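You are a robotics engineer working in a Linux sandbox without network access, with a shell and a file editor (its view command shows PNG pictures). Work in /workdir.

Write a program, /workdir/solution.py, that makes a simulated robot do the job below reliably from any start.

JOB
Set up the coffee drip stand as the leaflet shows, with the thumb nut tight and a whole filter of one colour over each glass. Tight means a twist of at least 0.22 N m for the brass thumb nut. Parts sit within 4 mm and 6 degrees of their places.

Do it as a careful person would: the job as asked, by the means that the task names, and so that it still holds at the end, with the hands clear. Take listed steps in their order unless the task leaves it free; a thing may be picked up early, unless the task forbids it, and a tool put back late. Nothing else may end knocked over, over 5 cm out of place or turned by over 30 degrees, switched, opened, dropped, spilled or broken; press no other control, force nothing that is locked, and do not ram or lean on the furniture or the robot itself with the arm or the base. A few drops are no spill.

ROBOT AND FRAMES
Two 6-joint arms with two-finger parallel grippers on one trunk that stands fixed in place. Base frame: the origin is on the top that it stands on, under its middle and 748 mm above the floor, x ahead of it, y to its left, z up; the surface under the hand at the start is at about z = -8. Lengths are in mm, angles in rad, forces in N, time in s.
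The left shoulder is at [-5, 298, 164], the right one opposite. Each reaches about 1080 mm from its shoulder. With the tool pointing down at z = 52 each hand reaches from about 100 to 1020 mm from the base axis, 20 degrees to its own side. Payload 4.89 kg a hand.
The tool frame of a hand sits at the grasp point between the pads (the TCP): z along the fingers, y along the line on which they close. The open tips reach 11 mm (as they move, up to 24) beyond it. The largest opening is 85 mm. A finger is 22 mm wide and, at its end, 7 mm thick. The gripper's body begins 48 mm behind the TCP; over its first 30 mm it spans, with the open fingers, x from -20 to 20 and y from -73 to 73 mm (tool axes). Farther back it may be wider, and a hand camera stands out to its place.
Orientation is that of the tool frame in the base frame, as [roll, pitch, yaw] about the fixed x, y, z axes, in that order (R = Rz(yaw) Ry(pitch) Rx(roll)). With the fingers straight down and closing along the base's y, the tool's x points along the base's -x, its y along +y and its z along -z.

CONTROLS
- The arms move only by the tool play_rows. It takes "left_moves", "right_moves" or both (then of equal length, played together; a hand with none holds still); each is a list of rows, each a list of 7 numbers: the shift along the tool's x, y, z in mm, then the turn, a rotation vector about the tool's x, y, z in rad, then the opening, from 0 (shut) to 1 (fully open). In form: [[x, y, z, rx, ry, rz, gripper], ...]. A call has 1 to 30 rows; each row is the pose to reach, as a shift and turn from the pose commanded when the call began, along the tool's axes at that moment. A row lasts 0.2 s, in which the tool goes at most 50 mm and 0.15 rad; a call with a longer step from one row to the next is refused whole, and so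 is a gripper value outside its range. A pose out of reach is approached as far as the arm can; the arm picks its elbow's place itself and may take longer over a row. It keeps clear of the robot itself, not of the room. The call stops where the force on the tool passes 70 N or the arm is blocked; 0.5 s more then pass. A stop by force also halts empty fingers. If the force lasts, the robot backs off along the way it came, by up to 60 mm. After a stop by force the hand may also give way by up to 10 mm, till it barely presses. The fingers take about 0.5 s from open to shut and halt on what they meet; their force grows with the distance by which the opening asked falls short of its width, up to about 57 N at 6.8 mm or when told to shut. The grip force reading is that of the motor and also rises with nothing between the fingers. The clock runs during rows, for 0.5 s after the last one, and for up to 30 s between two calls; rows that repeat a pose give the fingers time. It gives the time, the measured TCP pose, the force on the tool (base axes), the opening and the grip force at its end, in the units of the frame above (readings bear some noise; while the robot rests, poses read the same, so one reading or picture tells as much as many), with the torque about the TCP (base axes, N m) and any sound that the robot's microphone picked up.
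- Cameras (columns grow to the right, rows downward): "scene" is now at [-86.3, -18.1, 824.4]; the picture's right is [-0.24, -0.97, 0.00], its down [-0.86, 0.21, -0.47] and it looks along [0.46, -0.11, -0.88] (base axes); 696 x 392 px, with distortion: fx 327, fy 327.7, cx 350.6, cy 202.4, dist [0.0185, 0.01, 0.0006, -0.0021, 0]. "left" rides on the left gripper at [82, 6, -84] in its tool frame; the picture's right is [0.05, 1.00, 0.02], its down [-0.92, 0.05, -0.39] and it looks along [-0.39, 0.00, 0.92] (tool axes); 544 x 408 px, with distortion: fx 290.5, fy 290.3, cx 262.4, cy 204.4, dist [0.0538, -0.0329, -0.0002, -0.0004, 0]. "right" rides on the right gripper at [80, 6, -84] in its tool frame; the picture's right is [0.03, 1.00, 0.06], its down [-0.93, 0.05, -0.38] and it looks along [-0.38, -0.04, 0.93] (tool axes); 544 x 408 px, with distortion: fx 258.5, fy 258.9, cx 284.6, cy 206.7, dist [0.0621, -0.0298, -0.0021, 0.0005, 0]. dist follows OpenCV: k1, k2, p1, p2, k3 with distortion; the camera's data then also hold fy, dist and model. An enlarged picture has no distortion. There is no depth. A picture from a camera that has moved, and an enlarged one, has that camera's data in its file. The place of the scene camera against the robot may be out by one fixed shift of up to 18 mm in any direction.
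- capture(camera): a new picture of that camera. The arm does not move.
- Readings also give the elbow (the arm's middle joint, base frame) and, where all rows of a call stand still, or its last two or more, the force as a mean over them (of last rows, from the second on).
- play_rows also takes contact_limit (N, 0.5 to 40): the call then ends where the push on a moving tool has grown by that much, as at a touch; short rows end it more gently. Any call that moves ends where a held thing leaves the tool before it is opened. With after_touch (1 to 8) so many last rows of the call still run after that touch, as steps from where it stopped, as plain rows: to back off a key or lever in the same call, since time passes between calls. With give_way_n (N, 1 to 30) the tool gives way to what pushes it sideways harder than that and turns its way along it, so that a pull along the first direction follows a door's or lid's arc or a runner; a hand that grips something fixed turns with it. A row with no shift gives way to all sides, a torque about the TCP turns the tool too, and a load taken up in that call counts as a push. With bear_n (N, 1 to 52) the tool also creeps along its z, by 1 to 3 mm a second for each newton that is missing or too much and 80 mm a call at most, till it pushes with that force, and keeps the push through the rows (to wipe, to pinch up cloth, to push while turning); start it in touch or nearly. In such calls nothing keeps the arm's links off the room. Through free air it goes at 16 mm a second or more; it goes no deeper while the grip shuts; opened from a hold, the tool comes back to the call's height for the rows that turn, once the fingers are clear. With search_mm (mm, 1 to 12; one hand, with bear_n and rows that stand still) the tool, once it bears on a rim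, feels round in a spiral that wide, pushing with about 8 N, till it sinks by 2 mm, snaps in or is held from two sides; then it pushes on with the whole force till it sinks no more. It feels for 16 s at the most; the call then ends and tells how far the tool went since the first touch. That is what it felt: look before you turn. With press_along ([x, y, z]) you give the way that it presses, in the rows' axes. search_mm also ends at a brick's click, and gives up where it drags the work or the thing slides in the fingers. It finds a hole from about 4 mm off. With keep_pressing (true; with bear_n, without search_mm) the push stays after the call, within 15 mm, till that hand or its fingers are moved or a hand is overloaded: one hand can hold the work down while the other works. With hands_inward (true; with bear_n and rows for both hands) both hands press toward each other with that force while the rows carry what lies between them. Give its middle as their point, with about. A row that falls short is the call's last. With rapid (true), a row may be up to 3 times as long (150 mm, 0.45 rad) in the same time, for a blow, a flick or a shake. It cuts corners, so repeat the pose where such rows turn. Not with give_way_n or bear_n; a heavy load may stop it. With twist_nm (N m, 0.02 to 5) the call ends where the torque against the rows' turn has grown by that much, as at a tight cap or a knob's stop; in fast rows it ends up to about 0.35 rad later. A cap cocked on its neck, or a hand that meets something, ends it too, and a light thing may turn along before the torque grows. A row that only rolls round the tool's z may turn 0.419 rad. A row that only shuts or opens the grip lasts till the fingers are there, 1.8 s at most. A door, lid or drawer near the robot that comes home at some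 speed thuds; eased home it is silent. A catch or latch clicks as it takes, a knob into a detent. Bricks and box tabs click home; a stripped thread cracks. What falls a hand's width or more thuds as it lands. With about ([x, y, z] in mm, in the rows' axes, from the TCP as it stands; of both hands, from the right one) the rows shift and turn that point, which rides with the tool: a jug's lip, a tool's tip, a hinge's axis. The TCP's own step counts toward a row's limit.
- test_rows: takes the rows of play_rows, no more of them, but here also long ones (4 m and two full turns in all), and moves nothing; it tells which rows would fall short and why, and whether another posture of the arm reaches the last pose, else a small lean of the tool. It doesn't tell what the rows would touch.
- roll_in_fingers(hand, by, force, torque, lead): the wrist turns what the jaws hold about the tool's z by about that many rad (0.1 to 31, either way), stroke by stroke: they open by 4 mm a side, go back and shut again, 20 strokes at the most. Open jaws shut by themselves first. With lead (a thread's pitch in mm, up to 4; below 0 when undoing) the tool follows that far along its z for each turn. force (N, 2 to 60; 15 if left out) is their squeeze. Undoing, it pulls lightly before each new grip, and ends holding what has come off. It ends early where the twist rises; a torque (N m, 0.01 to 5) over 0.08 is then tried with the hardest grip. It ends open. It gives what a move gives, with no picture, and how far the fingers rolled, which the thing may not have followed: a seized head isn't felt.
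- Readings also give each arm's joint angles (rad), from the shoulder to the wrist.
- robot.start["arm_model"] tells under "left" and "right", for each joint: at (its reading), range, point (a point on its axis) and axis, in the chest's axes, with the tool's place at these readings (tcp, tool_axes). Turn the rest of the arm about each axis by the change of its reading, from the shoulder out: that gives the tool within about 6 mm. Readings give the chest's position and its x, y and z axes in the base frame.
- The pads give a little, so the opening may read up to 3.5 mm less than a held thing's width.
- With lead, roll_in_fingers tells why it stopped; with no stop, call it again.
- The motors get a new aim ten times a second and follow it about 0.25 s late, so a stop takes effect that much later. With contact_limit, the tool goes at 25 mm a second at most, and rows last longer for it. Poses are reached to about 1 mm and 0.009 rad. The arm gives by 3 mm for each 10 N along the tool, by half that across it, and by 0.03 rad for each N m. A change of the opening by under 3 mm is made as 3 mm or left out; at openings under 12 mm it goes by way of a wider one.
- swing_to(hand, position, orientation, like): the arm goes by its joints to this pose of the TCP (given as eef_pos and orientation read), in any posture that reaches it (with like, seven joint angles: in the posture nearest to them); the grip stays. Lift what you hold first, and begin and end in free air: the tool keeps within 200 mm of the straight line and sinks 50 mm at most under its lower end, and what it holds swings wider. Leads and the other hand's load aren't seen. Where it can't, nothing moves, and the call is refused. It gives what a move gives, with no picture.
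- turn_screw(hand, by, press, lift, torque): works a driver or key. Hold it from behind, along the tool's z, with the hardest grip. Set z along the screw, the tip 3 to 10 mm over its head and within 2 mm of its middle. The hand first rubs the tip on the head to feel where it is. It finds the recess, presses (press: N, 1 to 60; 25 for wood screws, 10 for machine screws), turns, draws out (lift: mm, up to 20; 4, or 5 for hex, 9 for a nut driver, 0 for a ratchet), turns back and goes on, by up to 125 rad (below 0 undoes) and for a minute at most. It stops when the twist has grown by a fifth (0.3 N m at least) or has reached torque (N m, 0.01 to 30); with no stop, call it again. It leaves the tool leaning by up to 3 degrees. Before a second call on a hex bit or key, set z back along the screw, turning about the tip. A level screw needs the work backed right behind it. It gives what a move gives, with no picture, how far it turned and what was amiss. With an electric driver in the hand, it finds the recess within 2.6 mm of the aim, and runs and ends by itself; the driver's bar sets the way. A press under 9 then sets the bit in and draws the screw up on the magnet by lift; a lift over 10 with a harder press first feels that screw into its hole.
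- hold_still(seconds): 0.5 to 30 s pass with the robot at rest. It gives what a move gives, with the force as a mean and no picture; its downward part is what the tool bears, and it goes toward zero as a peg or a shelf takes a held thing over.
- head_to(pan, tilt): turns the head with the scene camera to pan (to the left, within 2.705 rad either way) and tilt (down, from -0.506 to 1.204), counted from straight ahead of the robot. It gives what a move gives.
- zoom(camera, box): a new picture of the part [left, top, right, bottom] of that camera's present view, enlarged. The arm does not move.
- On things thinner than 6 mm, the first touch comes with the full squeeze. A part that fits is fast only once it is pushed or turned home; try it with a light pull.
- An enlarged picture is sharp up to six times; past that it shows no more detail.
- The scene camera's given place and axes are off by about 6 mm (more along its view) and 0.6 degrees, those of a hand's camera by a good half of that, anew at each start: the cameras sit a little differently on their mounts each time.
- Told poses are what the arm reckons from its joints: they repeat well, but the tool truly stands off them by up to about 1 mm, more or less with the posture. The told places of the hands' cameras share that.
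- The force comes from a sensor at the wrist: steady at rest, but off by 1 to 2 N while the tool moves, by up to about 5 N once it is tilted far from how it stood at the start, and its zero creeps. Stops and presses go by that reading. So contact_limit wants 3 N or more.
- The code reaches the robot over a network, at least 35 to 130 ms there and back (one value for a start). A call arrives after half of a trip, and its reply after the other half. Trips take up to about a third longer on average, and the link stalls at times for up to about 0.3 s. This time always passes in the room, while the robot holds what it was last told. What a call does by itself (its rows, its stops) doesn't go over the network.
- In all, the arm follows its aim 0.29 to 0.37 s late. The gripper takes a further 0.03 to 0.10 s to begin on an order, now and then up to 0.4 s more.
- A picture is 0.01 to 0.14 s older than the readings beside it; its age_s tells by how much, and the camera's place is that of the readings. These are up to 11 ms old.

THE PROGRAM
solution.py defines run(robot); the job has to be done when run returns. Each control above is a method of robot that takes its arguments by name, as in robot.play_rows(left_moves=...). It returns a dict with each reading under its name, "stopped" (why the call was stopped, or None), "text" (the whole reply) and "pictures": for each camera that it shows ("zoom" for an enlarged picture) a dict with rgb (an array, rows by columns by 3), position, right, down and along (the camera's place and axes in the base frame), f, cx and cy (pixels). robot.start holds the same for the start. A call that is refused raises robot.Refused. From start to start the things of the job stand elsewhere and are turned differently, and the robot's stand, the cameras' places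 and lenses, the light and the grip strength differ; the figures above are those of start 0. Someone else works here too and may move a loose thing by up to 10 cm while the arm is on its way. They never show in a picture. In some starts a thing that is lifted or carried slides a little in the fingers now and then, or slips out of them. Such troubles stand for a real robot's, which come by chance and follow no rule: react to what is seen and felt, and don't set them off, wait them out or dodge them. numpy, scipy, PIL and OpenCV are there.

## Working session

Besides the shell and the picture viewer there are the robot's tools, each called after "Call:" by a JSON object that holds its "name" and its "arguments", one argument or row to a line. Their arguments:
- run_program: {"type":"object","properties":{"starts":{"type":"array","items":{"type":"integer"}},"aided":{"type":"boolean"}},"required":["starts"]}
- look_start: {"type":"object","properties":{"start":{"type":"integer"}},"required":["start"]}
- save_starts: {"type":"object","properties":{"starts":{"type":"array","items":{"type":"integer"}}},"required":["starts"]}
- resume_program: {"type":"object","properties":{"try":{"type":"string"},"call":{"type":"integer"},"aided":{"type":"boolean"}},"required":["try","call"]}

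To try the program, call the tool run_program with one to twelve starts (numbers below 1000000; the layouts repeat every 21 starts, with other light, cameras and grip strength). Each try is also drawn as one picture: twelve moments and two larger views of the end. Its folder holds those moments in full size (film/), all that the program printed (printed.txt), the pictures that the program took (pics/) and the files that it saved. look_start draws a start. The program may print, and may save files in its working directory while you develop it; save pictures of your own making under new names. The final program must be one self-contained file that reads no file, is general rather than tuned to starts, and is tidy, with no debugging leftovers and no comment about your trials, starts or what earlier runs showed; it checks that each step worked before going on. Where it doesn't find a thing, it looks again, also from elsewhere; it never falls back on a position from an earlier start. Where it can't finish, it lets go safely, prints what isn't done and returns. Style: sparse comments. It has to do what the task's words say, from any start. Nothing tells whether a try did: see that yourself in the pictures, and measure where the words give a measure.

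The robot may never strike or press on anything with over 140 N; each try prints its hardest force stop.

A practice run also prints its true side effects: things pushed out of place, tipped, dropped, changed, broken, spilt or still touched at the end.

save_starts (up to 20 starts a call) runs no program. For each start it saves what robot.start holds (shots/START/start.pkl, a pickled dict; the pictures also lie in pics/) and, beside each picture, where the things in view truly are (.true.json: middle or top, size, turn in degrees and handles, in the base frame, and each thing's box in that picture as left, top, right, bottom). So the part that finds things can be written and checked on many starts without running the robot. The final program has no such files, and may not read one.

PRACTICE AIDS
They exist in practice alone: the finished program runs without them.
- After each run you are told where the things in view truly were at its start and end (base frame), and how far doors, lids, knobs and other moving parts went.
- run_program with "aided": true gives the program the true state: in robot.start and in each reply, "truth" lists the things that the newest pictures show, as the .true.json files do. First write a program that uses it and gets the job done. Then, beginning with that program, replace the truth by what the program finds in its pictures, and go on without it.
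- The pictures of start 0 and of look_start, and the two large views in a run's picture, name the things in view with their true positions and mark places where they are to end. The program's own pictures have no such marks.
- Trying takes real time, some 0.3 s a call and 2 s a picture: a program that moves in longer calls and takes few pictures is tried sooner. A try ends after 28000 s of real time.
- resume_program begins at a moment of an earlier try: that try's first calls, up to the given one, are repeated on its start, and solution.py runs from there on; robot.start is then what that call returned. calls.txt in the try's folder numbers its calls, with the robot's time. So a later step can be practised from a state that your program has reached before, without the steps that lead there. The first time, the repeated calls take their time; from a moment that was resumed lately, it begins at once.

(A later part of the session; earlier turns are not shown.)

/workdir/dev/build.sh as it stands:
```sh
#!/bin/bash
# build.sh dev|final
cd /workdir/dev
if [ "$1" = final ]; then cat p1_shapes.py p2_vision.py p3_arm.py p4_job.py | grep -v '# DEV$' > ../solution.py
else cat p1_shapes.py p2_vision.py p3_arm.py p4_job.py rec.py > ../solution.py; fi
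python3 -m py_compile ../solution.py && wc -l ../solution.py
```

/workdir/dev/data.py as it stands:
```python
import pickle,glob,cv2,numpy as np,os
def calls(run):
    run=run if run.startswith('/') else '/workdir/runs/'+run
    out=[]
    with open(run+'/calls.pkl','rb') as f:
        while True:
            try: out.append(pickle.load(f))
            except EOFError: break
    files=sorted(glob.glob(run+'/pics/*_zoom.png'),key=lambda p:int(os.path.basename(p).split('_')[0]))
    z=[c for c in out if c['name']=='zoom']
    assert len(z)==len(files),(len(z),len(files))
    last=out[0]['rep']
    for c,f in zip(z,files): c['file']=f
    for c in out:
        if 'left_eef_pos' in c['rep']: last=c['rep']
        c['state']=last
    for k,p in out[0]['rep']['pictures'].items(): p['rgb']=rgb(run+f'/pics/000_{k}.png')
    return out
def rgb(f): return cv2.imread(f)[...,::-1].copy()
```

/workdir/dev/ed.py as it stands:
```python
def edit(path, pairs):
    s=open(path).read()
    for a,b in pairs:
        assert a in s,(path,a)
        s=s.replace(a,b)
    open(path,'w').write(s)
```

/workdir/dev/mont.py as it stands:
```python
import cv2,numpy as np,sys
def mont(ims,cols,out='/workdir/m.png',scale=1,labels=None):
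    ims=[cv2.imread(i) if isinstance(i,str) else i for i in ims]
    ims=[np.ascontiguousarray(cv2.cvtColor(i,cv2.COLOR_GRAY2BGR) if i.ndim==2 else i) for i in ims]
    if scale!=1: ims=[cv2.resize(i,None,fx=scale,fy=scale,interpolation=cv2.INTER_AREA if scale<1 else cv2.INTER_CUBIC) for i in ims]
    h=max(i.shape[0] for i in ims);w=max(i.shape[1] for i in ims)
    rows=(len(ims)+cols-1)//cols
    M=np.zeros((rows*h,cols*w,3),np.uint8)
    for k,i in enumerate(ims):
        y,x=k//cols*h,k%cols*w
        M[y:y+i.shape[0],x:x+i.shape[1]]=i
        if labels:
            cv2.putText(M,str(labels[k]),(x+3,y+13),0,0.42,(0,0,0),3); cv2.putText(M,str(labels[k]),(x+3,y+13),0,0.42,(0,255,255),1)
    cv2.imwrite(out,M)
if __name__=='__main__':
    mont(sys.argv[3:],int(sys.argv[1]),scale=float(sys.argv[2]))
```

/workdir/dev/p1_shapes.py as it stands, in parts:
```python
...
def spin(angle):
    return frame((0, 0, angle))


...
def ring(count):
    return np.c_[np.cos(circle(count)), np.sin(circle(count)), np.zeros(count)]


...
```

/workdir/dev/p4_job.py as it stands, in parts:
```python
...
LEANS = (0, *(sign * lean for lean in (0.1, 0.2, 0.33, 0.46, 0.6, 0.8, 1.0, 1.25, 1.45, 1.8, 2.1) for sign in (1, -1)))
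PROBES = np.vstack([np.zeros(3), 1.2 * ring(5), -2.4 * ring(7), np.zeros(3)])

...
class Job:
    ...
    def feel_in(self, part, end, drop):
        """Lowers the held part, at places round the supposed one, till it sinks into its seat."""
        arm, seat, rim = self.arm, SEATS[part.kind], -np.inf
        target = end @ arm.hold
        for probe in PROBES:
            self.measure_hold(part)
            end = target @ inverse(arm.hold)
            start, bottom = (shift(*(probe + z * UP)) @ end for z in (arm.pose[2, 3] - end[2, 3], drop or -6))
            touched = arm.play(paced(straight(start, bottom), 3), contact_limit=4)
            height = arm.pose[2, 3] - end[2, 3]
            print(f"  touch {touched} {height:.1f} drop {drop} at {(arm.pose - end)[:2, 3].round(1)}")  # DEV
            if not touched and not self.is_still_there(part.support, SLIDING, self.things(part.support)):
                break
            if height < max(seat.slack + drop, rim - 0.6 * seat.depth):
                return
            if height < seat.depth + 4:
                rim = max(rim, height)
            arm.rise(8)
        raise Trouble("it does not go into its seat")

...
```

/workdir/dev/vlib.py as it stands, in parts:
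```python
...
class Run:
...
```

```bash
cd /workdir/dev && grep "tight\|stroke" ../runs/037_start438/out.txt | tail -n 32 | awk '/stroke/{printf "\nSTROKE "; next}{printf "(%s %s) ",$(NF-1),$NF}'; echo; for s in 426 433 435 440 442 463; do echo -n "$s"; grep "tight\|stroke" ../runs/036_start$s/out.txt | awk '/stroke/{printf " S"; next}{printf " %s",$NF}'; echo; done; cat ../runs/036_start426/printed.txt | cut -c1-600
```

```text
STROKE 
STROKE 
STROKE 
STROKE 
STROKE 
STROKE 
STROKE 
STROKE (2.94 0.07) (2.92 0.11) (2.88 0.1) (2.86 0.15) (2.83 0.17) (2.8 0.22) (2.77 0.23) (2.74 0.15) (2.71 0.13) (2.68 0.1) (2.64 0.03) (2.61 -0.01) (2.58 0.0) (2.55 -0.07) 
STROKE (-0.8 0.25) (-0.83 0.47) (-0.83 0.41) (-0.83 0.31) (-0.85 0.48) (-0.86 0.43) (-0.86 0.37) (-0.89 0.52) 
426 S S S S S S S S 0.0 0.22 0.22 0.3 0.03 0.25 0.38 0.5 0.15 0.54 0.24 0.44 0.05 0.46 0.34 0.45 0.02 0.5 0.29 0.57 0.34
433 S S S S S S S S 0.26 0.27 0.36 0.47 0.18 0.42 0.32 0.54
435 S S S S S S S S 0.34 0.36 0.43 0.36 0.46 0.33 0.55
440 S S S S S S S -0.01 0.15 0.09 0.21 0.31 0.34 0.22 0.33 0.23 0.13 0.03 0.18 0.36 0.47 0.3 0.45 0.41 0.43 -0.02 0.54
442 S S S S S S S 0.51 0.41 0.35 0.51 0.41 0.38 0.48
463 S S S S S S S 0.63 0.58 0.46 0.37 0.73 0.65
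```

```bash
cd /workdir/dev && python3 - <<'E'
from ed import edit
edit('p4_job.py',[("PROBES = np.vstack([np.zeros(3), 1.2 * ring(5), -2.4 * ring(7), np.zeros(3)])","SPIRAL = [0.55 * np.sqrt(k) * spin(2.4 * k)[:3, 0] for k in range(20)]"),
("for probe in PROBES:","for probe in SPIRAL:")])
E
./build.sh dev
```

```text
1585 ../solution.py
```

Call:
{"name": "run_program", "arguments": {
  "starts": [1050,1052,1054,1055,1058,1059,1060,1061,1062,1063,1064,1068]
}}

```text
start 1050: the program ran to its end; ended at 661 s after 463 calls; force stops 0; side effects: none; picture: runs/038_start1050/film.png
truly, at the start (base frame, mm): phin stand base middle [446.0, -154.0, 65.0], turned 97.0 degrees; filter bridge middle [234.0, -168.0, -1.0], turned 5.0 degrees; green phin saucer middle [340.0, -410.0, 6.0], turned -168.0 degrees; green phin chamber middle [306.0, -593.0, 23.0], turned 66.0 degrees; green phin press middle [423.0, -604.0, 11.0], turned 12.0 degrees; green phin lid middle [269.0, -466.0, 11.0], turned -96.0 degrees; tasting glass middle [361.0, -537.0, 37.0], turned 62.0 degrees; red phin saucer middle [271.0, 55.0, 6.0], turned -168.0 degrees; red phin chamber middle [303.0, 224.0, 23.0], turned -124.0 degrees; red phin press middle [332.0, 137.0, 11.0], turned 25.0 degrees; red phin lid middle [226.0, 139.0, 11.0], turned 67.0 degrees; tasting glass middle [200.0, 223.0, 37.0], turned -42.0 degrees; brass thumb nut middle [242.0, 265.0, 5.0], turned -167.0 degrees; drip stand leaflet middle [627.0, -90.0, 125.0], turned -84.0 degrees; slate parts tray middle [264.0, 155.0, -2.0], turned -72.0 degrees; yellow t-shirt middle [596.0, 345.0, 39.0], its own corners (two of the hem, then the upper outer ends) [[673.0, 304.0, -6.0], [641.0, 362.0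, -7.0], [566.0, 454.0, -7.0], [672.0, 386.0, -7.0]], the middle of its top edge [596.0, 401.0, 64.0], 12% lying open
truly, at the end (base frame, mm): phin stand base middle [446.0, -153.0, 65.0], turned 97.0 degrees; filter bridge middle [446.0, -153.0, 119.0], turned -83.0 degrees; green phin saucer middle [456.0, -236.0, 128.0], turned -131.0 degrees; green phin chamber middle [457.0, -237.0, 154.0], turned 132.0 degrees; green phin lid middle [457.0, -236.0, 189.0], turned -43.0 degrees; tasting glass middle [456.0, -236.0, 51.0], turned 114.0 degrees; red phin saucer middle [436.0, -70.0, 128.0], turned 163.0 degrees; red phin chamber middle [436.0, -70.0, 154.0], turned -147.0 degrees; red phin press middle [435.0, -70.0, 158.0], turned 18.0 degrees; red phin lid middle [436.0, -69.0, 189.0], turned 68.0 degrees; tasting glass middle [435.0, -71.0, 51.0], turned -67.0 degrees; brass thumb nut middle [446.0, -153.0, 134.0], turned 9.0 degrees

start 1052: the program ran to its end; ended at 735 s after 464 calls; force stops 0; side effects: none; picture: runs/038_start1052/film.png
truly, at the start (base frame, mm): phin stand base middle [404.0, 68.0, 61.0], turned 169.0 degrees; filter bridge middle [194.0, 117.0, -2.0], turned -93.0 degrees; green phin saucer middle [258.0, -104.0, 5.0], turned -30.0 degrees; green phin chamber middle [-2.0, -175.0, 18.0], turned -38.0 degrees; green phin press middle [239.0, -187.0, 10.0], turned -135.0 degrees; green phin lid middle [98.0, -85.0, 7.0], turned 97.0 degrees; tasting glass middle [336.0, 590.0, 34.0], turned -8.0 degrees; red phin saucer middle [372.0, 340.0, 10.0], turned 55.0 degrees; red phin chamber middle [217.0, -286.0, 22.0], turned -56.0 degrees; red phin press middle [416.0, 458.0, 10.0], turned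 134.0 degrees; red phin lid middle [350.0, 453.0, 10.0], turned -98.0 degrees; tasting glass middle [430.0, 526.0, 34.0], turned 94.0 degrees; drip stand leaflet middle [671.0, 74.0, 125.0], turned -100.0 degrees
truly, at the end (base frame, mm): phin stand base middle [384.0, 159.0, 61.0], turned 170.0 degrees; filter bridge middle [384.0, 159.0, 112.0], turned -9.0 degrees; green phin saucer middle [462.0, 146.0, 121.0], turned -26.0 degrees; green phin chamber middle [462.0, 146.0, 145.0], turned -63.0 degrees; green phin lid middle [462.0, 145.0, 178.0], turned 87.0 degrees; tasting glass middle [307.0, 172.0, 48.0], turned -108.0 degrees; red phin saucer middle [307.0, 171.0, 121.0], turned 16.0 degrees; red phin chamber middle [307.0, 171.0, 145.0], turned -5.0 degrees; red phin press middle [307.0, 172.0, 148.0], turned 80.0 degrees; red phin lid middle [307.0, 171.0, 178.0], turned -152.0 degrees; tasting glass middle [462.0, 145.0, 48.0], turned 39.0 degrees; brass thumb nut middle [384.0, 159.0, 126.0], turned 169.0 degrees

start 1054: the program ran to its end; ended at 666 s after 443 calls; force stops 0; side effects: none; picture: runs/038_start1054/film.png
truly, at the start (base frame, mm): phin stand base middle [405.0, 174.0, 64.0], turned -103.0 degrees; filter bridge middle [249.0, 198.0, 2.0], turned -103.0 degrees; red phin saucer middle [299.0, 386.0, 11.0], turned 31.0 degrees; red phin chamber middle [422.0, 561.0, 25.0], turned -121.0 degrees; red phin press middle [283.0, -59.0, 13.0], turned 5.0 degrees; red phin lid middle [241.0, -122.0, 14.0], turned -44.0 degrees; tasting glass middle [284.0, -253.0, 37.0], turned 164.0 degrees; green phin saucer middle [219.0, -18.0, 10.0], turned 64.0 degrees; green phin chamber middle [11.0, -105.0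, 21.0], turned 143.0 degrees; green phin press middle [401.0, 439.0, 13.0], turned 175.0 degrees; green phin lid middle [333.0, 486.0, 14.0], turned 49.0 degrees; tasting glass middle [343.0, 583.0, 37.0], turned -106.0 degrees; brass thumb nut middle [417.0, 630.0, 8.0], turned 37.0 degrees; drip stand leaflet middle [629.0, 71.0, 128.0], turned -85.0 degrees; navy parts tray middle [268.0, -145.0, 2.0], turned -81.0 degrees
truly, at the end (base frame, mm): phin stand base middle [404.0, 173.0, 64.0], turned -103.0 degrees; filter bridge middle [405.0, 172.0, 114.0], turned -103.0 degrees; red phin saucer middle [424.0, 247.0, 123.0], turned 6.0 degrees; red phin chamber middle [424.0, 247.0, 147.0], turned -165.0 degrees; red phin lid middle [425.0, 246.0, 180.0], turned -28.0 degrees; tasting glass middle [423.0, 249.0, 50.0], turned -149.0 degrees; green phin saucer middle [387.0, 96.0, 123.0], turned 89.0 degrees; green phin chamber middle [387.0, 96.0, 147.0], turned 115.0 degrees; green phin press middle [385.0, 96.0, 150.0], turned 115.0 degrees; green phin lid middle [387.0, 96.0, 180.0], turned -25.0 degrees; tasting glass middle [387.0, 98.0, 50.0], turned 152.0 degrees; brass thumb nut middle [404.0, 173.0, 128.0], turned 157.0 degrees

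start 1055: the program ran to its end; ended at 733 s after 481 calls; force stops 0; side effects: none; picture: runs/038_start1055/film.png
truly, at the start (base frame, mm): phin stand base middle [383.0, 133.0, 64.0], turned -90.0 degrees; filter bridge middle [237.0, 128.0, 1.0], turned -98.0 degrees; red phin saucer middle [314.0, 343.0, 8.0], turned -115.0 degrees; red phin press middle [349.0, 434.0, 12.0], turned 152.0 degrees; red phin lid middle [266.0, -257.0, 13.0], turned -60.0 degrees; tasting glass middle [344.0, 508.0, 37.0], turned -120.0 degrees; green phin saucer middle [281.0, -123.0, 8.0], turned -140.0 degrees; green phin chamber middle [246.0, -348.0, 24.0], turned -122.0 degrees; green phin press middle [317.0, -190.0, 12.0], turned 169.0 degrees; green phin lid middle [282.0, 436.0, 13.0], turned 8.0 degrees; tasting glass middle [326.0, -363.0, 41.0], turned 105.0 degrees; brass thumb nut middle [333.0, 603.0, 7.0], turned 90.0 degrees; drip stand leaflet middle [611.0, 90.0, 127.0], turned -79.0 degrees
truly, at the end (base frame, mm): phin stand base middle [382.0, 133.0, 64.0], turned -90.0 degrees; filter bridge middle [382.0, 133.0, 114.0], turned -90.0 degrees; red phin saucer middle [384.0, 212.0, 124.0], turned -145.0 degrees; red phin chamber middle [383.0, 212.0, 148.0], turned 57.0 degrees; red phin lid middle [384.0, 212.0, 182.0], turned -15.0 degrees; tasting glass middle [383.0, 55.0, 50.0], turned 164.0 degrees; green phin saucer middle [383.0, 54.0, 124.0], turned -124.0 degrees; green phin chamber middle [383.0, 54.0, 148.0], turned -62.0 degrees; green phin lid middle [382.0, 54.0, 181.0], turned -67.0 degrees; tasting glass middle [384.0, 212.0, 50.0], turned 165.0 degrees; brass thumb nut middle [382.0, 133.0, 129.0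], turned -54.0 degrees

start 1058: the program ran to its end; ended at 680 s after 464 calls; force stops 0; side effects: none; picture: runs/038_start1058/film.png
truly, at the start (base frame, mm): phin stand base middle [382.0, -222.0, 55.0], turned -103.0 degrees; filter bridge middle [249.0, -195.0, -3.0], turned -90.0 degrees; red phin chamber middle [291.0, 217.0, 18.0], turned -134.0 degrees; red phin press middle [303.0, -614.0, 8.0], turned 155.0 degrees; tasting glass middle [208.0, -671.0, 30.0], turned -41.0 degrees; green phin saucer middle [360.0, -6.0, 4.0], turned -100.0 degrees; green phin chamber middle [352.0, 161.0, 18.0], turned -100.0 degrees; green phin press middle [353.0, 78.0, 8.0], turned 146.0 degrees; green phin lid middle [265.0, 68.0, 8.0], turned -118.0 degrees; tasting glass middle [291.0, -701.0, 30.0], turned 78.0 degrees; brass thumb nut middle [352.0, 237.0, 2.0], turned 141.0 degrees; slate parts tray middle [308.0, 106.0, -3.0], turned -91.0 degrees; teal shorts middle [638.0, -686.0, 24.0], its own corners (two of the hem, then the upper outer ends) [[593.0, -674.0, -8.0], [598.0, -804.0, -8.0], [702.0, -806.0, -3.0], [732.0, -658.0, -7.0]], the middle of its top edge [656.0, -762.0, -8.0], 18% lying open; drip stand leaflet middle [641.0, -239.0, 124.0], turned -83.0 degrees; yellow t-shirt middle [668.0, 249.0, 37.0], its own corners (two of the hem, then the upper outer ends) [[736.0, 194.0, -8.0], [715.0, 257.0, -8.0], [659.0, 362.0, -8.0], [750.0, 274.0, -8.0]], the middle of its top edge [678.0, 304.0, 62.0], 12% lying open; navy parts tray middle [270.0, -557.0, -3.0], turned -95.0 degrees
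truly, at the end (base frame, mm): phin stand base middle [382.0, -222.0, 55.0], turned -103.0 degrees; filter bridge middle [381.0, -221.0, 102.0], turned -103.0 degrees; red phin saucer middle [399.0, -149.0, 111.0], turned 135.0 degrees; red phin chamber middle [398.0, -150.0, 133.0], turned -159.0 degrees; red phin lid middle [399.0, -150.0, 164.0], turned 70.0 degrees; tasting glass middle [364.0, -293.0, 42.0], turned -39.0 degrees; green phin saucer middle [365.0, -293.0, 111.0], turned -123.0 degrees; green phin chamber middle [364.0, -293.0, 133.0], turned -142.0 degrees; green phin press middle [364.0, -293.0, 136.0], turned 120.0 degrees; green phin lid middle [364.0, -294.0, 164.0], turned -177.0 degrees; tasting glass middle [398.0, -150.0, 42.0], turned -160.0 degrees; brass thumb nut middle [382.0, -222.0, 115.0], turned 167.0 degrees

start 1059: the program ran to its end; ended at 647 s after 448 calls; force stops 0; side effects: none; picture: runs/038_start1059/film.png
truly, at the start (base frame, mm): phin stand base middle [448.0, 177.0, 60.0], turned 101.0 degrees; filter bridge middle [228.0, 209.0, 3.0], turned 54.0 degrees; green phin saucer middle [202.0, -19.0, 10.0], turned -73.0 degrees; green phin chamber middle [71.0, -194.0, 20.0], turned 169.0 degrees; green phin press middle [363.0, 533.0, 13.0], turned -149.0 degrees; green phin lid middle [116.0, -112.0, 10.0], turned -140.0 degrees; tasting glass middle [350.0, 607.0, 36.0], turned -13.0 degrees; red phin saucer middle [291.0, 401.0, 9.0], turned -3.0 degrees; red phin chamber middle [300.0, -198.0, 24.0], turned -77.0 degrees; red phin press middle [306.0, 4.0, 13.0], turned 118.0 degrees; red phin lid middle [269.0, 524.0, 14.0], turned 73.0 degrees; tasting glass middle [262.0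, 595.0, 36.0], turned -126.0 degrees; brass thumb nut middle [268.0, 676.0, 8.0], turned -41.0 degrees; drip stand leaflet middle [678.0, 227.0, 130.0], turned -96.0 degrees; slate parts tray middle [321.0, 533.0, 3.0], turned -89.0 degrees; navy parts tray middle [263.0, -143.0, 3.0], turned -89.0 degrees
truly, at the end (base frame, mm): phin stand base middle [448.0, 177.0, 60.0], turned 101.0 degrees; filter bridge middle [448.0, 178.0, 106.0], turned 101.0 degrees; green phin saucer middle [461.0, 108.0, 114.0], turned -35.0 degrees; green phin chamber middle [462.0, 107.0, 137.0], turned 162.0 degrees; green phin press middle [462.0, 108.0, 140.0], turned 150.0 degrees; green phin lid middle [463.0, 108.0, 167.0], turned -161.0 degrees; tasting glass middle [461.0, 107.0, 48.0], turned -124.0 degrees; red phin saucer middle [435.0, 249.0, 114.0], turned -47.0 degrees; red phin chamber middle [436.0, 249.0, 137.0], turned -52.0 degrees; red phin lid middle [436.0, 250.0, 167.0], turned 10.0 degrees; tasting glass middle [434.0, 248.0, 48.0], turned 125.0 degrees; brass thumb nut middle [448.0, 177.0, 119.0], turned -88.0 degrees

start 1060: the program ran to its end; ended at 666 s after 459 calls; force stops 0; side effects: none; picture: runs/038_start1060/film.png
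truly, at the start (base frame, mm): phin stand base middle [421.0, 170.0, 64.0], turned -103.0 degrees; filter bridge middle [242.0, 178.0, -2.0], turned -104.0 degrees; red phin saucer middle [290.0, 388.0, 5.0], turned -111.0 degrees; red phin chamber middle [371.0, 552.0, 22.0], turned 36.0 degrees; red phin press middle [260.0, -107.0, 10.0], turned 126.0 degrees; red phin lid middle [200.0, -184.0, 10.0], turned -31.0 degrees; tasting glass middle [297.0, 573.0, 36.0], turned 119.0 degrees; green phin saucer middle [225.0, -39.0, 5.0], turned -100.0 degrees; green phin chamber middle [49.0, -216.0, 18.0], turned 60.0 degrees; green phin press middle [371.0, 482.0, 10.0], turned 15.0 degrees; tasting glass middle [289.0, -277.0, 36.0], turned -140.0 degrees; brass thumb nut middle [331.0, 635.0, 4.0], turned 136.0 degrees; drip stand leaflet middle [654.0, 189.0, 124.0], turned -102.0 degrees; navy parts tray middle [236.0, -159.0, -3.0], turned -84.0 degrees
truly, at the end (base frame, mm): phin stand base middle [421.0, 170.0, 64.0], turned -103.0 degrees; filter bridge middle [421.0, 170.0, 118.0], turned -103.0 degrees; red phin saucer middle [441.0, 252.0, 128.0], turned -139.0 degrees; red phin chamber middle [441.0, 253.0, 154.0], turned -23.0 degrees; red phin lid middle [442.0, 253.0, 189.0], turned -29.0 degrees; tasting glass middle [440.0, 252.0, 50.0], turned 151.0 degrees; green phin saucer middle [402.0, 88.0, 128.0], turned -70.0 degrees; green phin chamber middle [402.0, 89.0, 154.0], turned 46.0 degrees; green phin lid middle [402.0, 89.0, 189.0], turned 160.0 degrees; tasting glass middle [401.0, 88.0, 50.0], turned -94.0 degrees; brass thumb nut middle [421.0, 170.0, 133.0], turned 47.0 degrees

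start 1061: the program ran to its end; ended at 677 s after 453 calls; force stops 0; side effects: none; picture: runs/038_start1061/film.png
truly, at the start (base frame, mm): phin stand base middle [393.0, -207.0, 57.0], turned 129.0 degrees; filter bridge middle [228.0, -230.0, -3.0], turned -83.0 degrees; red phin saucer middle [290.0, 13.0, 4.0], turned -38.0 degrees; red phin chamber middle [248.0, 196.0, 19.0], turned -90.0 degrees; red phin press middle [327.0, 100.0, 8.0], turned -90.0 degrees; red phin lid middle [255.0, 125.0, 9.0], turned -75.0 degrees; tasting glass middle [330.0, 186.0, 32.0], turned -90.0 degrees; green phin chamber middle [243.0, -563.0, 19.0], turned -102.0 degrees; green phin press middle [305.0, -519.0, 8.0], turned -91.0 degrees; tasting glass middle [289.0, -666.0, 32.0], turned 5.0 degrees; brass thumb nut middle [229.0, 257.0, 3.0], turned 17.0 degrees; yellow t-shirt middle [636.0, 264.0, 37.0], its own corners (two of the hem, then the upper outer ends) [[704.0, 211.0, -8.0], [683.0, 273.0, -8.0], [625.0, 376.0, -8.0], [717.0, 291.0, -8.0]], the middle of its top edge [644.0, 319.0, 62.0], 12% lying open; teal shorts middle [623.0, -671.0, 24.0], its own corners (two of the hem, then the upper outer ends) [[578.0, -660.0, -8.0], [586.0, -790.0, -8.0], [690.0, -790.0, -3.0], [717.0, -642.0, -7.0]], the middle of its top edge [643.0, -747.0, -8.0], 18% lying open; drip stand leaflet middle [663.0, -230.0, 124.0], turned -89.0 degrees; slate parts tray middle [288.0, 124.0, -3.0], turned -90.0 degrees; navy parts tray middle [266.0, -543.0, -3.0], turned -91.0 degrees
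truly, at the end (base frame, mm): phin stand base middle [394.0, -208.0, 57.0], turned 129.0 degrees; filter bridge middle [394.0, -208.0, 106.0], turned -51.0 degrees; red phin saucer middle [442.0, -266.0, 115.0], turned -83.0 degrees; red phin chamber middle [443.0, -266.0, 138.0], turned -113.0 degrees; red phin lid middle [442.0, -266.0, 170.0], turned -81.0 degrees; tasting glass middle [346.0, -148.0, 44.0], turned -174.0 degrees; green phin saucer middle [347.0, -148.0, 115.0], turned 35.0 degrees; green phin chamber middle [347.0, -148.0, 138.0], turned -3.0 degrees; green phin lid middle [347.0, -147.0, 170.0], turned 0.0 degrees; tasting glass middle [443.0, -267.0, 44.0], turned 59.0 degrees; brass thumb nut middle [394.0, -208.0, 120.0], turned -115.0 degrees

start 1062: the program ran to its end; ended at 741 s after 494 calls; force stops 0; side effects: none; picture: runs/038_start1062/film.png
truly, at the start (base frame, mm): phin stand base middle [404.0, 136.0, 55.0], turned 152.0 degrees; filter bridge middle [214.0, 124.0, -3.0], turned -101.0 degrees; green phin saucer middle [223.0, -72.0, 3.0], turned -154.0 degrees; green phin chamber middle [66.0, -146.0, 15.0], turned 168.0 degrees; green phin press middle [334.0, -178.0, 8.0], turned 30.0 degrees; green phin lid middle [105.0, -230.0, 4.0], turned 172.0 degrees; tasting glass middle [287.0, 546.0, 30.0], turned -61.0 degrees; red phin saucer middle [319.0, 335.0, 4.0], turned 96.0 degrees; red phin chamber middle [337.0, -269.0, 19.0], turned -121.0 degrees; red phin press middle [314.0, 445.0, 8.0], turned 65.0 degrees; red phin lid middle [232.0, 337.0, 8.0], turned 111.0 degrees; tasting glass middle [212.0, 501.0, 30.0], turned -93.0 degrees; brass thumb nut middle [223.0, 611.0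, 3.0], turned -172.0 degrees; drip stand leaflet middle [649.0, 166.0, 124.0], turned -85.0 degrees; yellow t-shirt middle [571.0, 641.0, 37.0], its own corners (two of the hem, then the upper outer ends) [[645.0, 596.0, -8.0], [617.0, 655.0, -8.0], [549.0, 752.0, -8.0], [649.0, 677.0, -8.0]], the middle of its top edge [574.0, 697.0, 63.0], 12% lying open; navy parts tray middle [286.0, -178.0, -3.0], turned -76.0 degrees
truly, at the end (base frame, mm): phin stand base middle [404.0, 136.0, 55.0], turned 152.0 degrees; filter bridge middle [404.0, 136.0, 102.0], turned -28.0 degrees; green phin saucer middle [468.0, 101.0, 111.0], turned -153.0 degrees; green phin chamber middle [468.0, 101.0, 134.0], turned 154.0 degrees; green phin lid middle [468.0, 101.0, 165.0], turned 174.0 degrees; tasting glass middle [468.0, 103.0, 43.0], turned -149.0 degrees; red phin saucer middle [340.0, 171.0, 111.0], turned 57.0 degrees; red phin chamber middle [339.0, 171.0, 134.0], turned -75.0 degrees; red phin press middle [339.0, 172.0, 137.0], turned 8.0 degrees; red phin lid middle [340.0, 172.0, 165.0], turned 82.0 degrees; tasting glass middle [340.0, 171.0, 43.0], turned -149.0 degrees; brass thumb nut middle [404.0, 136.0, 116.0], turned 180.0 degrees

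start 1063: the program ran to its end; ended at 700 s after 481 calls; force stops 0; side effects: none; picture: runs/038_start1063/film.png
truly, at the start (base frame, mm): phin stand base middle [392.0, 225.0, 64.0], turned -99.0 degrees; filter bridge middle [224.0, 261.0, 0.0], turned -95.0 degrees; green phin saucer middle [209.0, -12.0, 7.0], turned 171.0 degrees; green phin chamber middle [216.0, -201.0, 23.0], turned -89.0 degrees; green phin press middle [308.0, -57.0, 11.0], turned 20.0 degrees; green phin lid middle [115.0, -107.0, 8.0], turned 147.0 degrees; tasting glass middle [281.0, 602.0, 40.0], turned -87.0 degrees; red phin saucer middle [225.0, 419.0, 18.0], turned -86.0 degrees; red phin chamber middle [188.0, 635.0, 26.0], turned -20.0 degrees; red phin press middle [379.0, 499.0, 7.0], turned -102.0 degrees; red phin lid middle [183.0, 561.0, 18.0], turned -5.0 degrees; tasting glass middle [285.0, -217.0, 36.0], turned -92.0 degrees; brass thumb nut middle [233.0, 670.0, 7.0], turned -177.0 degrees; drip stand leaflet middle [642.0, 184.0, 126.0], turned -82.0 degrees; slate parts tray middle [243.0, 532.0, 6.0], turned -86.0 degrees; navy parts tray middle [259.0, -124.0, -1.0], turned -89.0 degrees
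truly, at the end (base frame, mm): phin stand base middle [392.0, 225.0, 64.0], turned -99.0 degrees; filter bridge middle [392.0, 225.0, 115.0], turned -99.0 degrees; green phin saucer middle [404.0, 305.0, 124.0], turned -133.0 degrees; green phin chamber middle [404.0, 304.0, 149.0], turned -98.0 degrees; green phin lid middle [404.0, 304.0, 183.0], turned 152.0 degrees; tasting glass middle [404.0, 305.0, 50.0], turned -111.0 degrees; red phin saucer middle [380.0, 145.0, 124.0], turned -135.0 degrees; red phin chamber middle [381.0, 145.0, 149.0], turned -134.0 degrees; red phin press middle [381.0, 146.0, 153.0], turned 101.0 degrees; red phin lid middle [380.0, 145.0, 183.0], turned -95.0 degrees; tasting glass middle [379.0, 145.0, 50.0], turned -55.0 degrees; brass thumb nut middle [392.0, 225.0, 129.0], turned -49.0 degrees

start 1064: the program ran to its end; ended at 681 s after 473 calls; force stops 0; side effects: none; picture: runs/038_start1064/film.png
truly, at the start (base frame, mm): phin stand base middle [360.0, 138.0, 60.0], turned -98.0 degrees; filter bridge middle [223.0, 127.0, -1.0], turned -93.0 degrees; red phin saucer middle [290.0, 336.0, 6.0], turned 141.0 degrees; red phin chamber middle [257.0, -238.0, 22.0], turned 84.0 degrees; red phin press middle [278.0, -105.0, 11.0], turned -83.0 degrees; red phin lid middle [283.0, 450.0, 11.0], turned 55.0 degrees; tasting glass middle [395.0, 499.0, 35.0], turned -32.0 degrees; green phin saucer middle [180.0, -98.0, 6.0], turned 130.0 degrees; green phin chamber middle [61.0, -138.0, 18.0], turned -150.0 degrees; green phin press middle [372.0, 402.0, 11.0], turned -49.0 degrees; green phin lid middle [159.0, -178.0, 11.0], turned 30.0 degrees; tasting glass middle [305.0, 518.0, 35.0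], turned 3.0 degrees; brass thumb nut middle [286.0, 581.0, 5.0], turned -121.0 degrees; drip stand leaflet middle [636.0, 100.0, 126.0], turned -96.0 degrees; slate parts tray middle [329.0, 457.0, -1.0], turned -97.0 degrees
truly, at the end (base frame, mm): phin stand base middle [360.0, 139.0, 60.0], turned -98.0 degrees; filter bridge middle [360.0, 139.0, 110.0], turned -98.0 degrees; red phin saucer middle [370.0, 215.0, 118.0], turned 118.0 degrees; red phin chamber middle [371.0, 215.0, 142.0], turned 122.0 degrees; red phin lid middle [371.0, 215.0, 175.0], turned 16.0 degrees; tasting glass middle [350.0, 62.0, 47.0], turned -86.0 degrees; green phin saucer middle [349.0, 63.0, 118.0], turned 124.0 degrees; green phin chamber middle [350.0, 63.0, 142.0], turned -172.0 degrees; green phin press middle [351.0, 62.0, 146.0], turned -104.0 degrees; green phin lid middle [351.0, 63.0, 175.0], turned 37.0 degrees; tasting glass middle [371.0, 216.0, 47.0], turned -111.0 degrees; brass thumb nut middle [360.0, 139.0, 124.0], turned 41.0 degrees

start 1068: the program ran to its end; ended at 730 s after 468 calls; force stops 0; side effects: none; picture: runs/038_start1068/film.png
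truly, at the start (base frame, mm): phin stand base middle [369.0, 243.0, 60.0], turned -85.0 degrees; filter bridge middle [143.0, 222.0, -3.0], turned 32.0 degrees; green phin saucer middle [313.0, -21.0, 6.0], turned 137.0 degrees; green phin chamber middle [165.0, -168.0, 21.0], turned -109.0 degrees; green phin press middle [259.0, -164.0, 9.0], turned -70.0 degrees; green phin lid middle [59.0, -130.0, 6.0], turned -140.0 degrees; tasting glass middle [347.0, 626.0, 33.0], turned -95.0 degrees; red phin saucer middle [233.0, 434.0, 11.0], turned 118.0 degrees; red phin chamber middle [260.0, 643.0, 21.0], turned -95.0 degrees; tasting glass middle [230.0, -226.0, 33.0], turned -10.0 degrees; brass thumb nut middle [368.0, 705.0, 5.0], turned 120.0 degrees; drip stand leaflet middle [593.0, 229.0, 124.0], turned -105.0 degrees; navy parts tray middle [230.0, -115.0, -2.0], turned -109.0 degrees
truly, at the end (base frame, mm): phin stand base middle [369.0, 243.0, 60.0], turned -85.0 degrees; filter bridge middle [369.0, 243.0, 110.0], turned 95.0 degrees; green phin saucer middle [363.0, 322.0, 119.0], turned -164.0 degrees; green phin chamber middle [362.0, 322.0, 143.0], turned -134.0 degrees; green phin lid middle [363.0, 322.0, 176.0], turned 179.0 degrees; tasting glass middle [363.0, 322.0, 46.0], turned 165.0 degrees; red phin saucer middle [376.0, 165.0, 119.0], turned 47.0 degrees; red phin chamber middle [376.0, 166.0, 143.0], turned 165.0 degrees; red phin lid middle [376.0, 166.0, 176.0], turned 177.0 degrees; tasting glass middle [377.0, 165.0, 46.0], turned 44.0 degrees; brass thumb nut middle [369.0, 243.0, 124.0], turned 50.0 degrees
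```

```bash
cd /workdir/dev && mkdir -p old/v038 && cp p?_*.py old/v038/; python3 summ.py 038 | cut -c1-210
```

```text
== 038_start1050 463 t=661.2 real=1068 | cal ['0.72', '0.73'] strokes 9 tight 16 0.39 drops ['14.0', '14.0'] maxlean 0.20 | The drip stand is set up.
    137 t=218 wooden bridge #0 touches 12.6
    161 t=246 brass nut #0   sits [-2.  -1.   0.1] tilt 0.05
== 038_start1052 464 t=735.4 real=1110 | cal ['0.71', '0.71', '0.75'] strokes 9 tight 5 0.41 drops ['14.0', '14.0'] maxlean 0.20 | The drip stand is set up.
== 038_start1054 443 t=666.1 real=1088 | cal ['0.75', '0.69'] strokes 7 tight 15 0.36 drops ['12.0', '12.0'] maxlean 0.20 | The drip stand is set up.
== 038_start1055 481 t=732.6 real=1123 | cal ['0.75', '0.71'] strokes 9 tight 12 0.36 drops ['14.0', '14.0'] maxlean 0.20 | The drip stand is set up.
    83 clear glass: the right arm did not get there: it fell short
    143 check wooden bridge 0.00 [hidden False]
    143 wooden bridge: it has moved
    152 inspect wooden bridge 0.00 LOW [236.7 128.5   0.5] tilt 0 d [0. 0. 0.]
    152 inspect wooden bridge 0.19 LOW [202.1 140.8   1.6] tilt 1 d [-34.6  12.3   1.2]
    152 inspect wooden bridge 0.00 LOW [236.7 128.5   0.5] tilt 0 d [0. 0. 0.]
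    184 measure_hold? brass nut 0.46 [382.4 133.1 160.9] tilt 0 d [-0.1 -0.4  0.1]
== 038_start1058 464 t=680.2 real=1080 | cal ['0.72', '0.73'] strokes 9 tight 20 0.37 drops ['12.0', '12.0'] maxlean 0.33 | The drip stand is set up.
    133 t=212 wooden bridge #0 touches 10.9
    157 check brass nut 0.00 [hidden True]
== 038_start1059 448 t=646.9 real=1044 | cal ['0.72', '0.73'] strokes 8 tight 8 0.39 drops ['12.0', '12.0'] maxlean 0.20 | The drip stand is set up.
    136 measure_hold? wooden bridge 0.52 [511.4 190.  176.4] tilt 6 d [ 0.3 -0.5  0.2]
    136 t=216 wooden bridge #0 touches 11.0
    160 measure_hold? brass nut 0.48 [486.8 173.2 197.1] tilt 1 d [ 0.4 -0.1 -1. ]
== 038_start1060 459 t=666.0 real=1088 | cal ['0.76', '0.68'] strokes 7 tight 14 0.36 drops ['14.0', '12.0'] maxlean 0.20 | The drip stand is set up.
    132 t=215 wooden bridge #0   grip left lean 0.00 gap -0.8 sq 31.5 F [-0.2  0.2  0.9] pinned -1
    156 inspect brass nut 0.00 LOW [332.  634.6   4.8] tilt 0 d [-0.  0.  0.]
    265 inspect red saucer 0.11 LOW [292.  393.7   7. ] tilt 0 d [1.3 5.7 2.4]
    317 inspect red chamber 0.03 LOW [372.  553.5  24.5] tilt 2 d [0.  1.6 1.6]
    399 inspect green lid 0.00 LOW [282.1 474.9  10.6] tilt 1 d [0. 0. 0.]
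== 038_start1061 453 t=676.6 real=1032 | cal ['0.73', '0.68'] strokes 7 tight 8 0.37 drops ['12.0', '14.0'] maxlean 0.46 | The drip stand is set up.
    107 check clear glass 0.14 [hidden False]
    107 clear glass: it has moved
    116 inspect clear glass 0.16 LOW [326.9 192.5  31.6] tilt 2 d [-2.7  5.9  1. ]
    143 t=219 wooden bridge #0 touches 11.1
== 038_start1062 493 t=741.1 real=1140 | cal ['0.69', '0.73'] strokes 9 tight 20 0.36 drops ['12.0', '12.0'] maxlean 0.33 | The drip stand is set up.
    253 check green saucer 0.00 [hidden False]
    253 green saucer: it has moved
    262 inspect green saucer 0.00 LOW [222.9 -72.5   3.3] tilt 0 d [0. 0. 0.]
    366 green press: the right arm refused a move: row 1 steps farther than a row can; nothing moved
== 038_start1063 481 t=699.9 real=1177 | cal ['0.77', '0.7'] strokes 9 tight 8 0.43 drops ['14.0', '30.0'] maxlean 2.10 | The drip stand is set up.
    136 t=210 wooden bridge #0   grip left lean 0.33 gap -1.2 sq 35.2 F [-0.8 -0.1 -0.5] pinned 1
    136 t=210 wooden bridge #0 touches 11.3
    371 red press: it has to be turned round first
    387 red press: the left arm did not get there: stopped in row 5 (left hand): the held thing left the tool; the commanded pose is now t
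    398 inspect red press 0.30 LOW [366.6 491.4   4.7] tilt 26 d [-2.9 -5.3 -3.4]
== 038_start1064 473 t=680.5 real=1100 | cal ['0.71', '0.72'] strokes 8 tight 23 0.37 drops ['14.0', '12.0'] maxlean 0.20 | The drip stand is set up.
    110 check clear glass 0.12 [hidden False]
    110 clear glass: it has moved
    117 inspect clear glass 0.10 LOW [388.4 502.2  34.1] tilt 2 d [-6.9  2.4  0.3]
== 038_start1068 468 t=729.7 real=1133 | cal ['0.76', '0.71'] strokes 8 tight 24 0.36 drops ['12.0', '12.0'] maxlean 0.33 | The drip stand is set up.
    134 t=216 wooden bridge #0 touches 11.7
```

```bash
cd /workdir/runs && sed -n '84,102p' 038_start1055/log.txt | grep -v zoom | cut -d' ' -f1,4- | cut -c1-330; echo; sed -n '367,385p' 038_start1062/log.txt | grep -v zoom | cut -d' ' -f1,4- | cut -c1-250; echo; grep -A1 "LOW" 038_start1060/out.txt | grep -v by_feet | grep inspect | grep -v LOW; sed -n '138,146p' 038_start1060/log.txt | grep -v zoom | cut -d' ' -f1,4- | cut -c1-250; cd ../dev; cat > t_e.py <<'E'
from vlib import *
ims=[];labs=[]
R=Run('038_start1060')
for c in R.Z:
    if 132<c['n']<142 or 156<c['n']<162 or c['n'] in (17,18,21,22): ims.append(cv2.resize(cv2.imread(c['file']),(400,300))); labs.append(f"{c['n']} {c['stack'][2]}")
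mont(ims,4,labels=labs)
E
python3 t_e.py
```

```text
84 test_rows can_follow<travel<go_view<inspect [clear glass] {'right_moves': 17} 
85 play_rows send<play<travel<go_view [clear glass] {'right_moves': 17} [337.0, -317.8, 193.2] gap 85.3 sq 0.0 F[-0.1, -0.6, -0.2] T[0.09, -0.01, -0.01] 
87 test_rows can_follow<travel<pick<install [clear glass] {'right_moves': 13} 
88 play_rows send<play<travel<pick [clear glass] {'right_moves': 13} [314.5, -361.8, 136.4] gap 72.1 sq 0.0 F[0.5, -0.1, -0.7] T[-0.01, 0.07, 0.02] 
90 play_rows send<play<line<pick [clear glass] {'right_moves': 2} [310.4, -362.2, 134.1] gap 72.1 sq 0.1 F[0.3, -0.7, -1.7] T[0.07, -0.01, 0.04] 
91 play_rows send<play<line<pick [clear glass] {'right_moves': 14, 'contact_limit': 6} [317.8, -361.6, 86.1] gap 72.1 sq 0.1 F[0.7, -0.3, -0.8] T[0.03, 0.08, 0.04] {'right hand out of reach, approached as far as the arm can': "row 11 (row 11: the arm would meet the robot's body; short by 3.0 mm and 0.0 rad)"}
92 play_rows send<play<line<pick [clear glass] {'right_moves': 1} [317.7, -361.6, 86.1] gap 72.1 sq 0.1 F[0.5, -0.4, -1.1] T[0.04, 0.04, 0.05] 
93 play_rows send<play<line<rise [clear glass] {'right_moves': 5} [317.3, -361.5, 156.3] gap 72.1 sq 0.0 F[0.3, -0.3, -1.8] T[0.02, 0.0, 0.02] 
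94 test_rows can_follow<travel<go_view<inspect [clear glass] {'right_moves': 4} 
95 play_rows send<play<travel<go_view [clear glass] {'right_moves': 4} [370.9, -380.5, 195.2] gap 85.3 sq 0.1 F[-1.2, -0.2, -0.4] T[0.04, -0.17, -0.02] 
97 test_rows can_follow<travel<pick<install [clear glass] {'right_moves': 9} 
98 play_rows send<play<travel<pick [clear glass] {'right_moves': 9} [316.2, -355.1, 136.4] gap 72.1 sq 0.1 F[1.0, -1.1, -0.1] T[0.16, 0.11, 0.01] 
100 play_rows send<play<line<pick [clear glass] {'right_moves': 14, 'contact_limit': 6} [320.0, -360.2, 72.2] gap 72.1 sq 0.0 F[0.9, -1.1, 0.4] T[0.16, 0.1, 0.02] 
102 play_rows send<open_to<grasp<pick [clear glass] {'right_moves': 1} [320.0, -360.1, 72.6] gap 58.5 sq 28.0 F[0.2, -0.5, 1.6] T[0.11, 0.11, 0.03] 

367 test_rows can_follow<travel<go_view<inspect [green press] {'right_moves': 11} 
368 play_rows send<play<travel<go_view [green press] {'right_moves': 11} [373.7, -167.6, 168.9] gap 85.1 sq 0.1 F[-0.6, -0.1, 0.1] T[0.02, -0.1, 0.02] 
370 test_rows can_follow<travel<pick<install [green press] {'right_moves': 3} 
371 play_rows send<play<travel<pick [green press] {'right_moves': 3} [333.2, -177.9, 103.0] gap 25.8 sq 0.1 F[0.2, -0.1, 0.1] T[0.02, 0.0, -0.01] 
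373 play_rows send<play<line<pick [green press] {'right_moves': 15, 'contact_limit': 6} [333.5, -177.5, 35.5] gap 25.8 sq 0.0 F[-0.1, -0.3, 0.0] T[0.07, -0.04, 0.01] 
375 play_rows send<open_to<grasp<pick [green press] {'right_moves': 1} [333.4, -177.5, 35.4] gap 12.2 sq 34.6 F[-0.4, -0.3, 0.3] T[0.04, -0.08, 0.01] 
376 play_rows send<play<line<rise [green press] {'right_moves': 8} [333.5, -177.9, 135.5] gap 12.2 sq 34.9 F[-0.6, -0.6, -0.2] T[0.08, -0.1, -0.01] 
377 test_rows can_follow<travel<go_view<place [green press] {'right_moves': 12} 
378 play_rows send<play<travel<go_view [green press] {'right_moves': 12} [494.8, 115.5, 266.5] gap 12.2 sq 34.9 F[-0.4, -0.9, 0.0] T[0.14, -0.1, 0.0] 
381 test_rows can_follow<travel<place<install [green press] {'right_moves': 3} 
382 play_rows send<play<travel<place [green press] {'right_moves': 3} [467.3, 101.3, 219.1] gap 12.2 sq 35.4 F[-0.4, -0.4, 0.0] T[0.07, -0.06, 0.0] 
384 test_rows can_follow<travel<let_go<install [green press] {'right_moves': 17} 
385 play_rows send<play<travel<let_go [green press] {'right_moves': 17} [333.0, -178.2, 76.1] gap 12.2 sq 34.9 F[-0.6, -0.7, -0.9] T[0.12, -0.12, 0.01] 

  inspect brass nut 0.93 [336.2 651.6   4.7] tilt 7 d [ 4.2 17.  -0.1]
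  inspect red saucer 0.71 [292.9 404.2   6.2] tilt 2 d [ 2.1 16.2  1.6]
  inspect red chamber 0.78 [374.5 567.4  22.8] tilt 1 d [ 2.5 15.5 -0.1]
  inspect green lid 0.90 [284.6 491.   12.3] tilt 1 d [ 2.5 16.2  1.7]
139 play_rows send<play<line<pick [wooden bridge] {'left_moves': 15, 'contact_limit': 6} [241.6, 177.7, 15.1] gap 62.3 sq 0.1 F[-0.3, 0.1, 0.5] T[0.0, -0.04, 0.02] 
141 play_rows send<open_to<grasp<pick [wooden bridge] {'left_moves': 1} [241.6, 177.7, 15.3] gap 47.7 sq 31.5 F[-0.2, 0.2, 0.9] T[0.03, -0.07, 0.01] 
142 play_rows send<play<line<pick [wooden bridge] {'left_moves': 7, 'contact_limit': 15} [252.7, 220.2, 15.4] gap 47.1 sq 31.6 F[-1.9, -4.2, 2.4] T[0.2, -0.29, 0.03] 
143 play_rows send<play<line<rise [wooden bridge] {'left_moves': 8} [252.8, 221.6, 115.2] gap 47.1 sq 31.5 F[-0.5, 0.3, -0.7] T[-0.03, -0.06, -0.01] 
144 test_rows can_follow<travel<go_view<place [wooden bridge] {'left_moves': 5} 
145 play_rows send<play<travel<go_view [wooden bridge] {'left_moves': 5} [349.1, 187.2, 206.5] gap 47.1 sq 31.3 F[-0.8, 0.3, -0.1] T[-0.06, -0.11, 0.01] 
```

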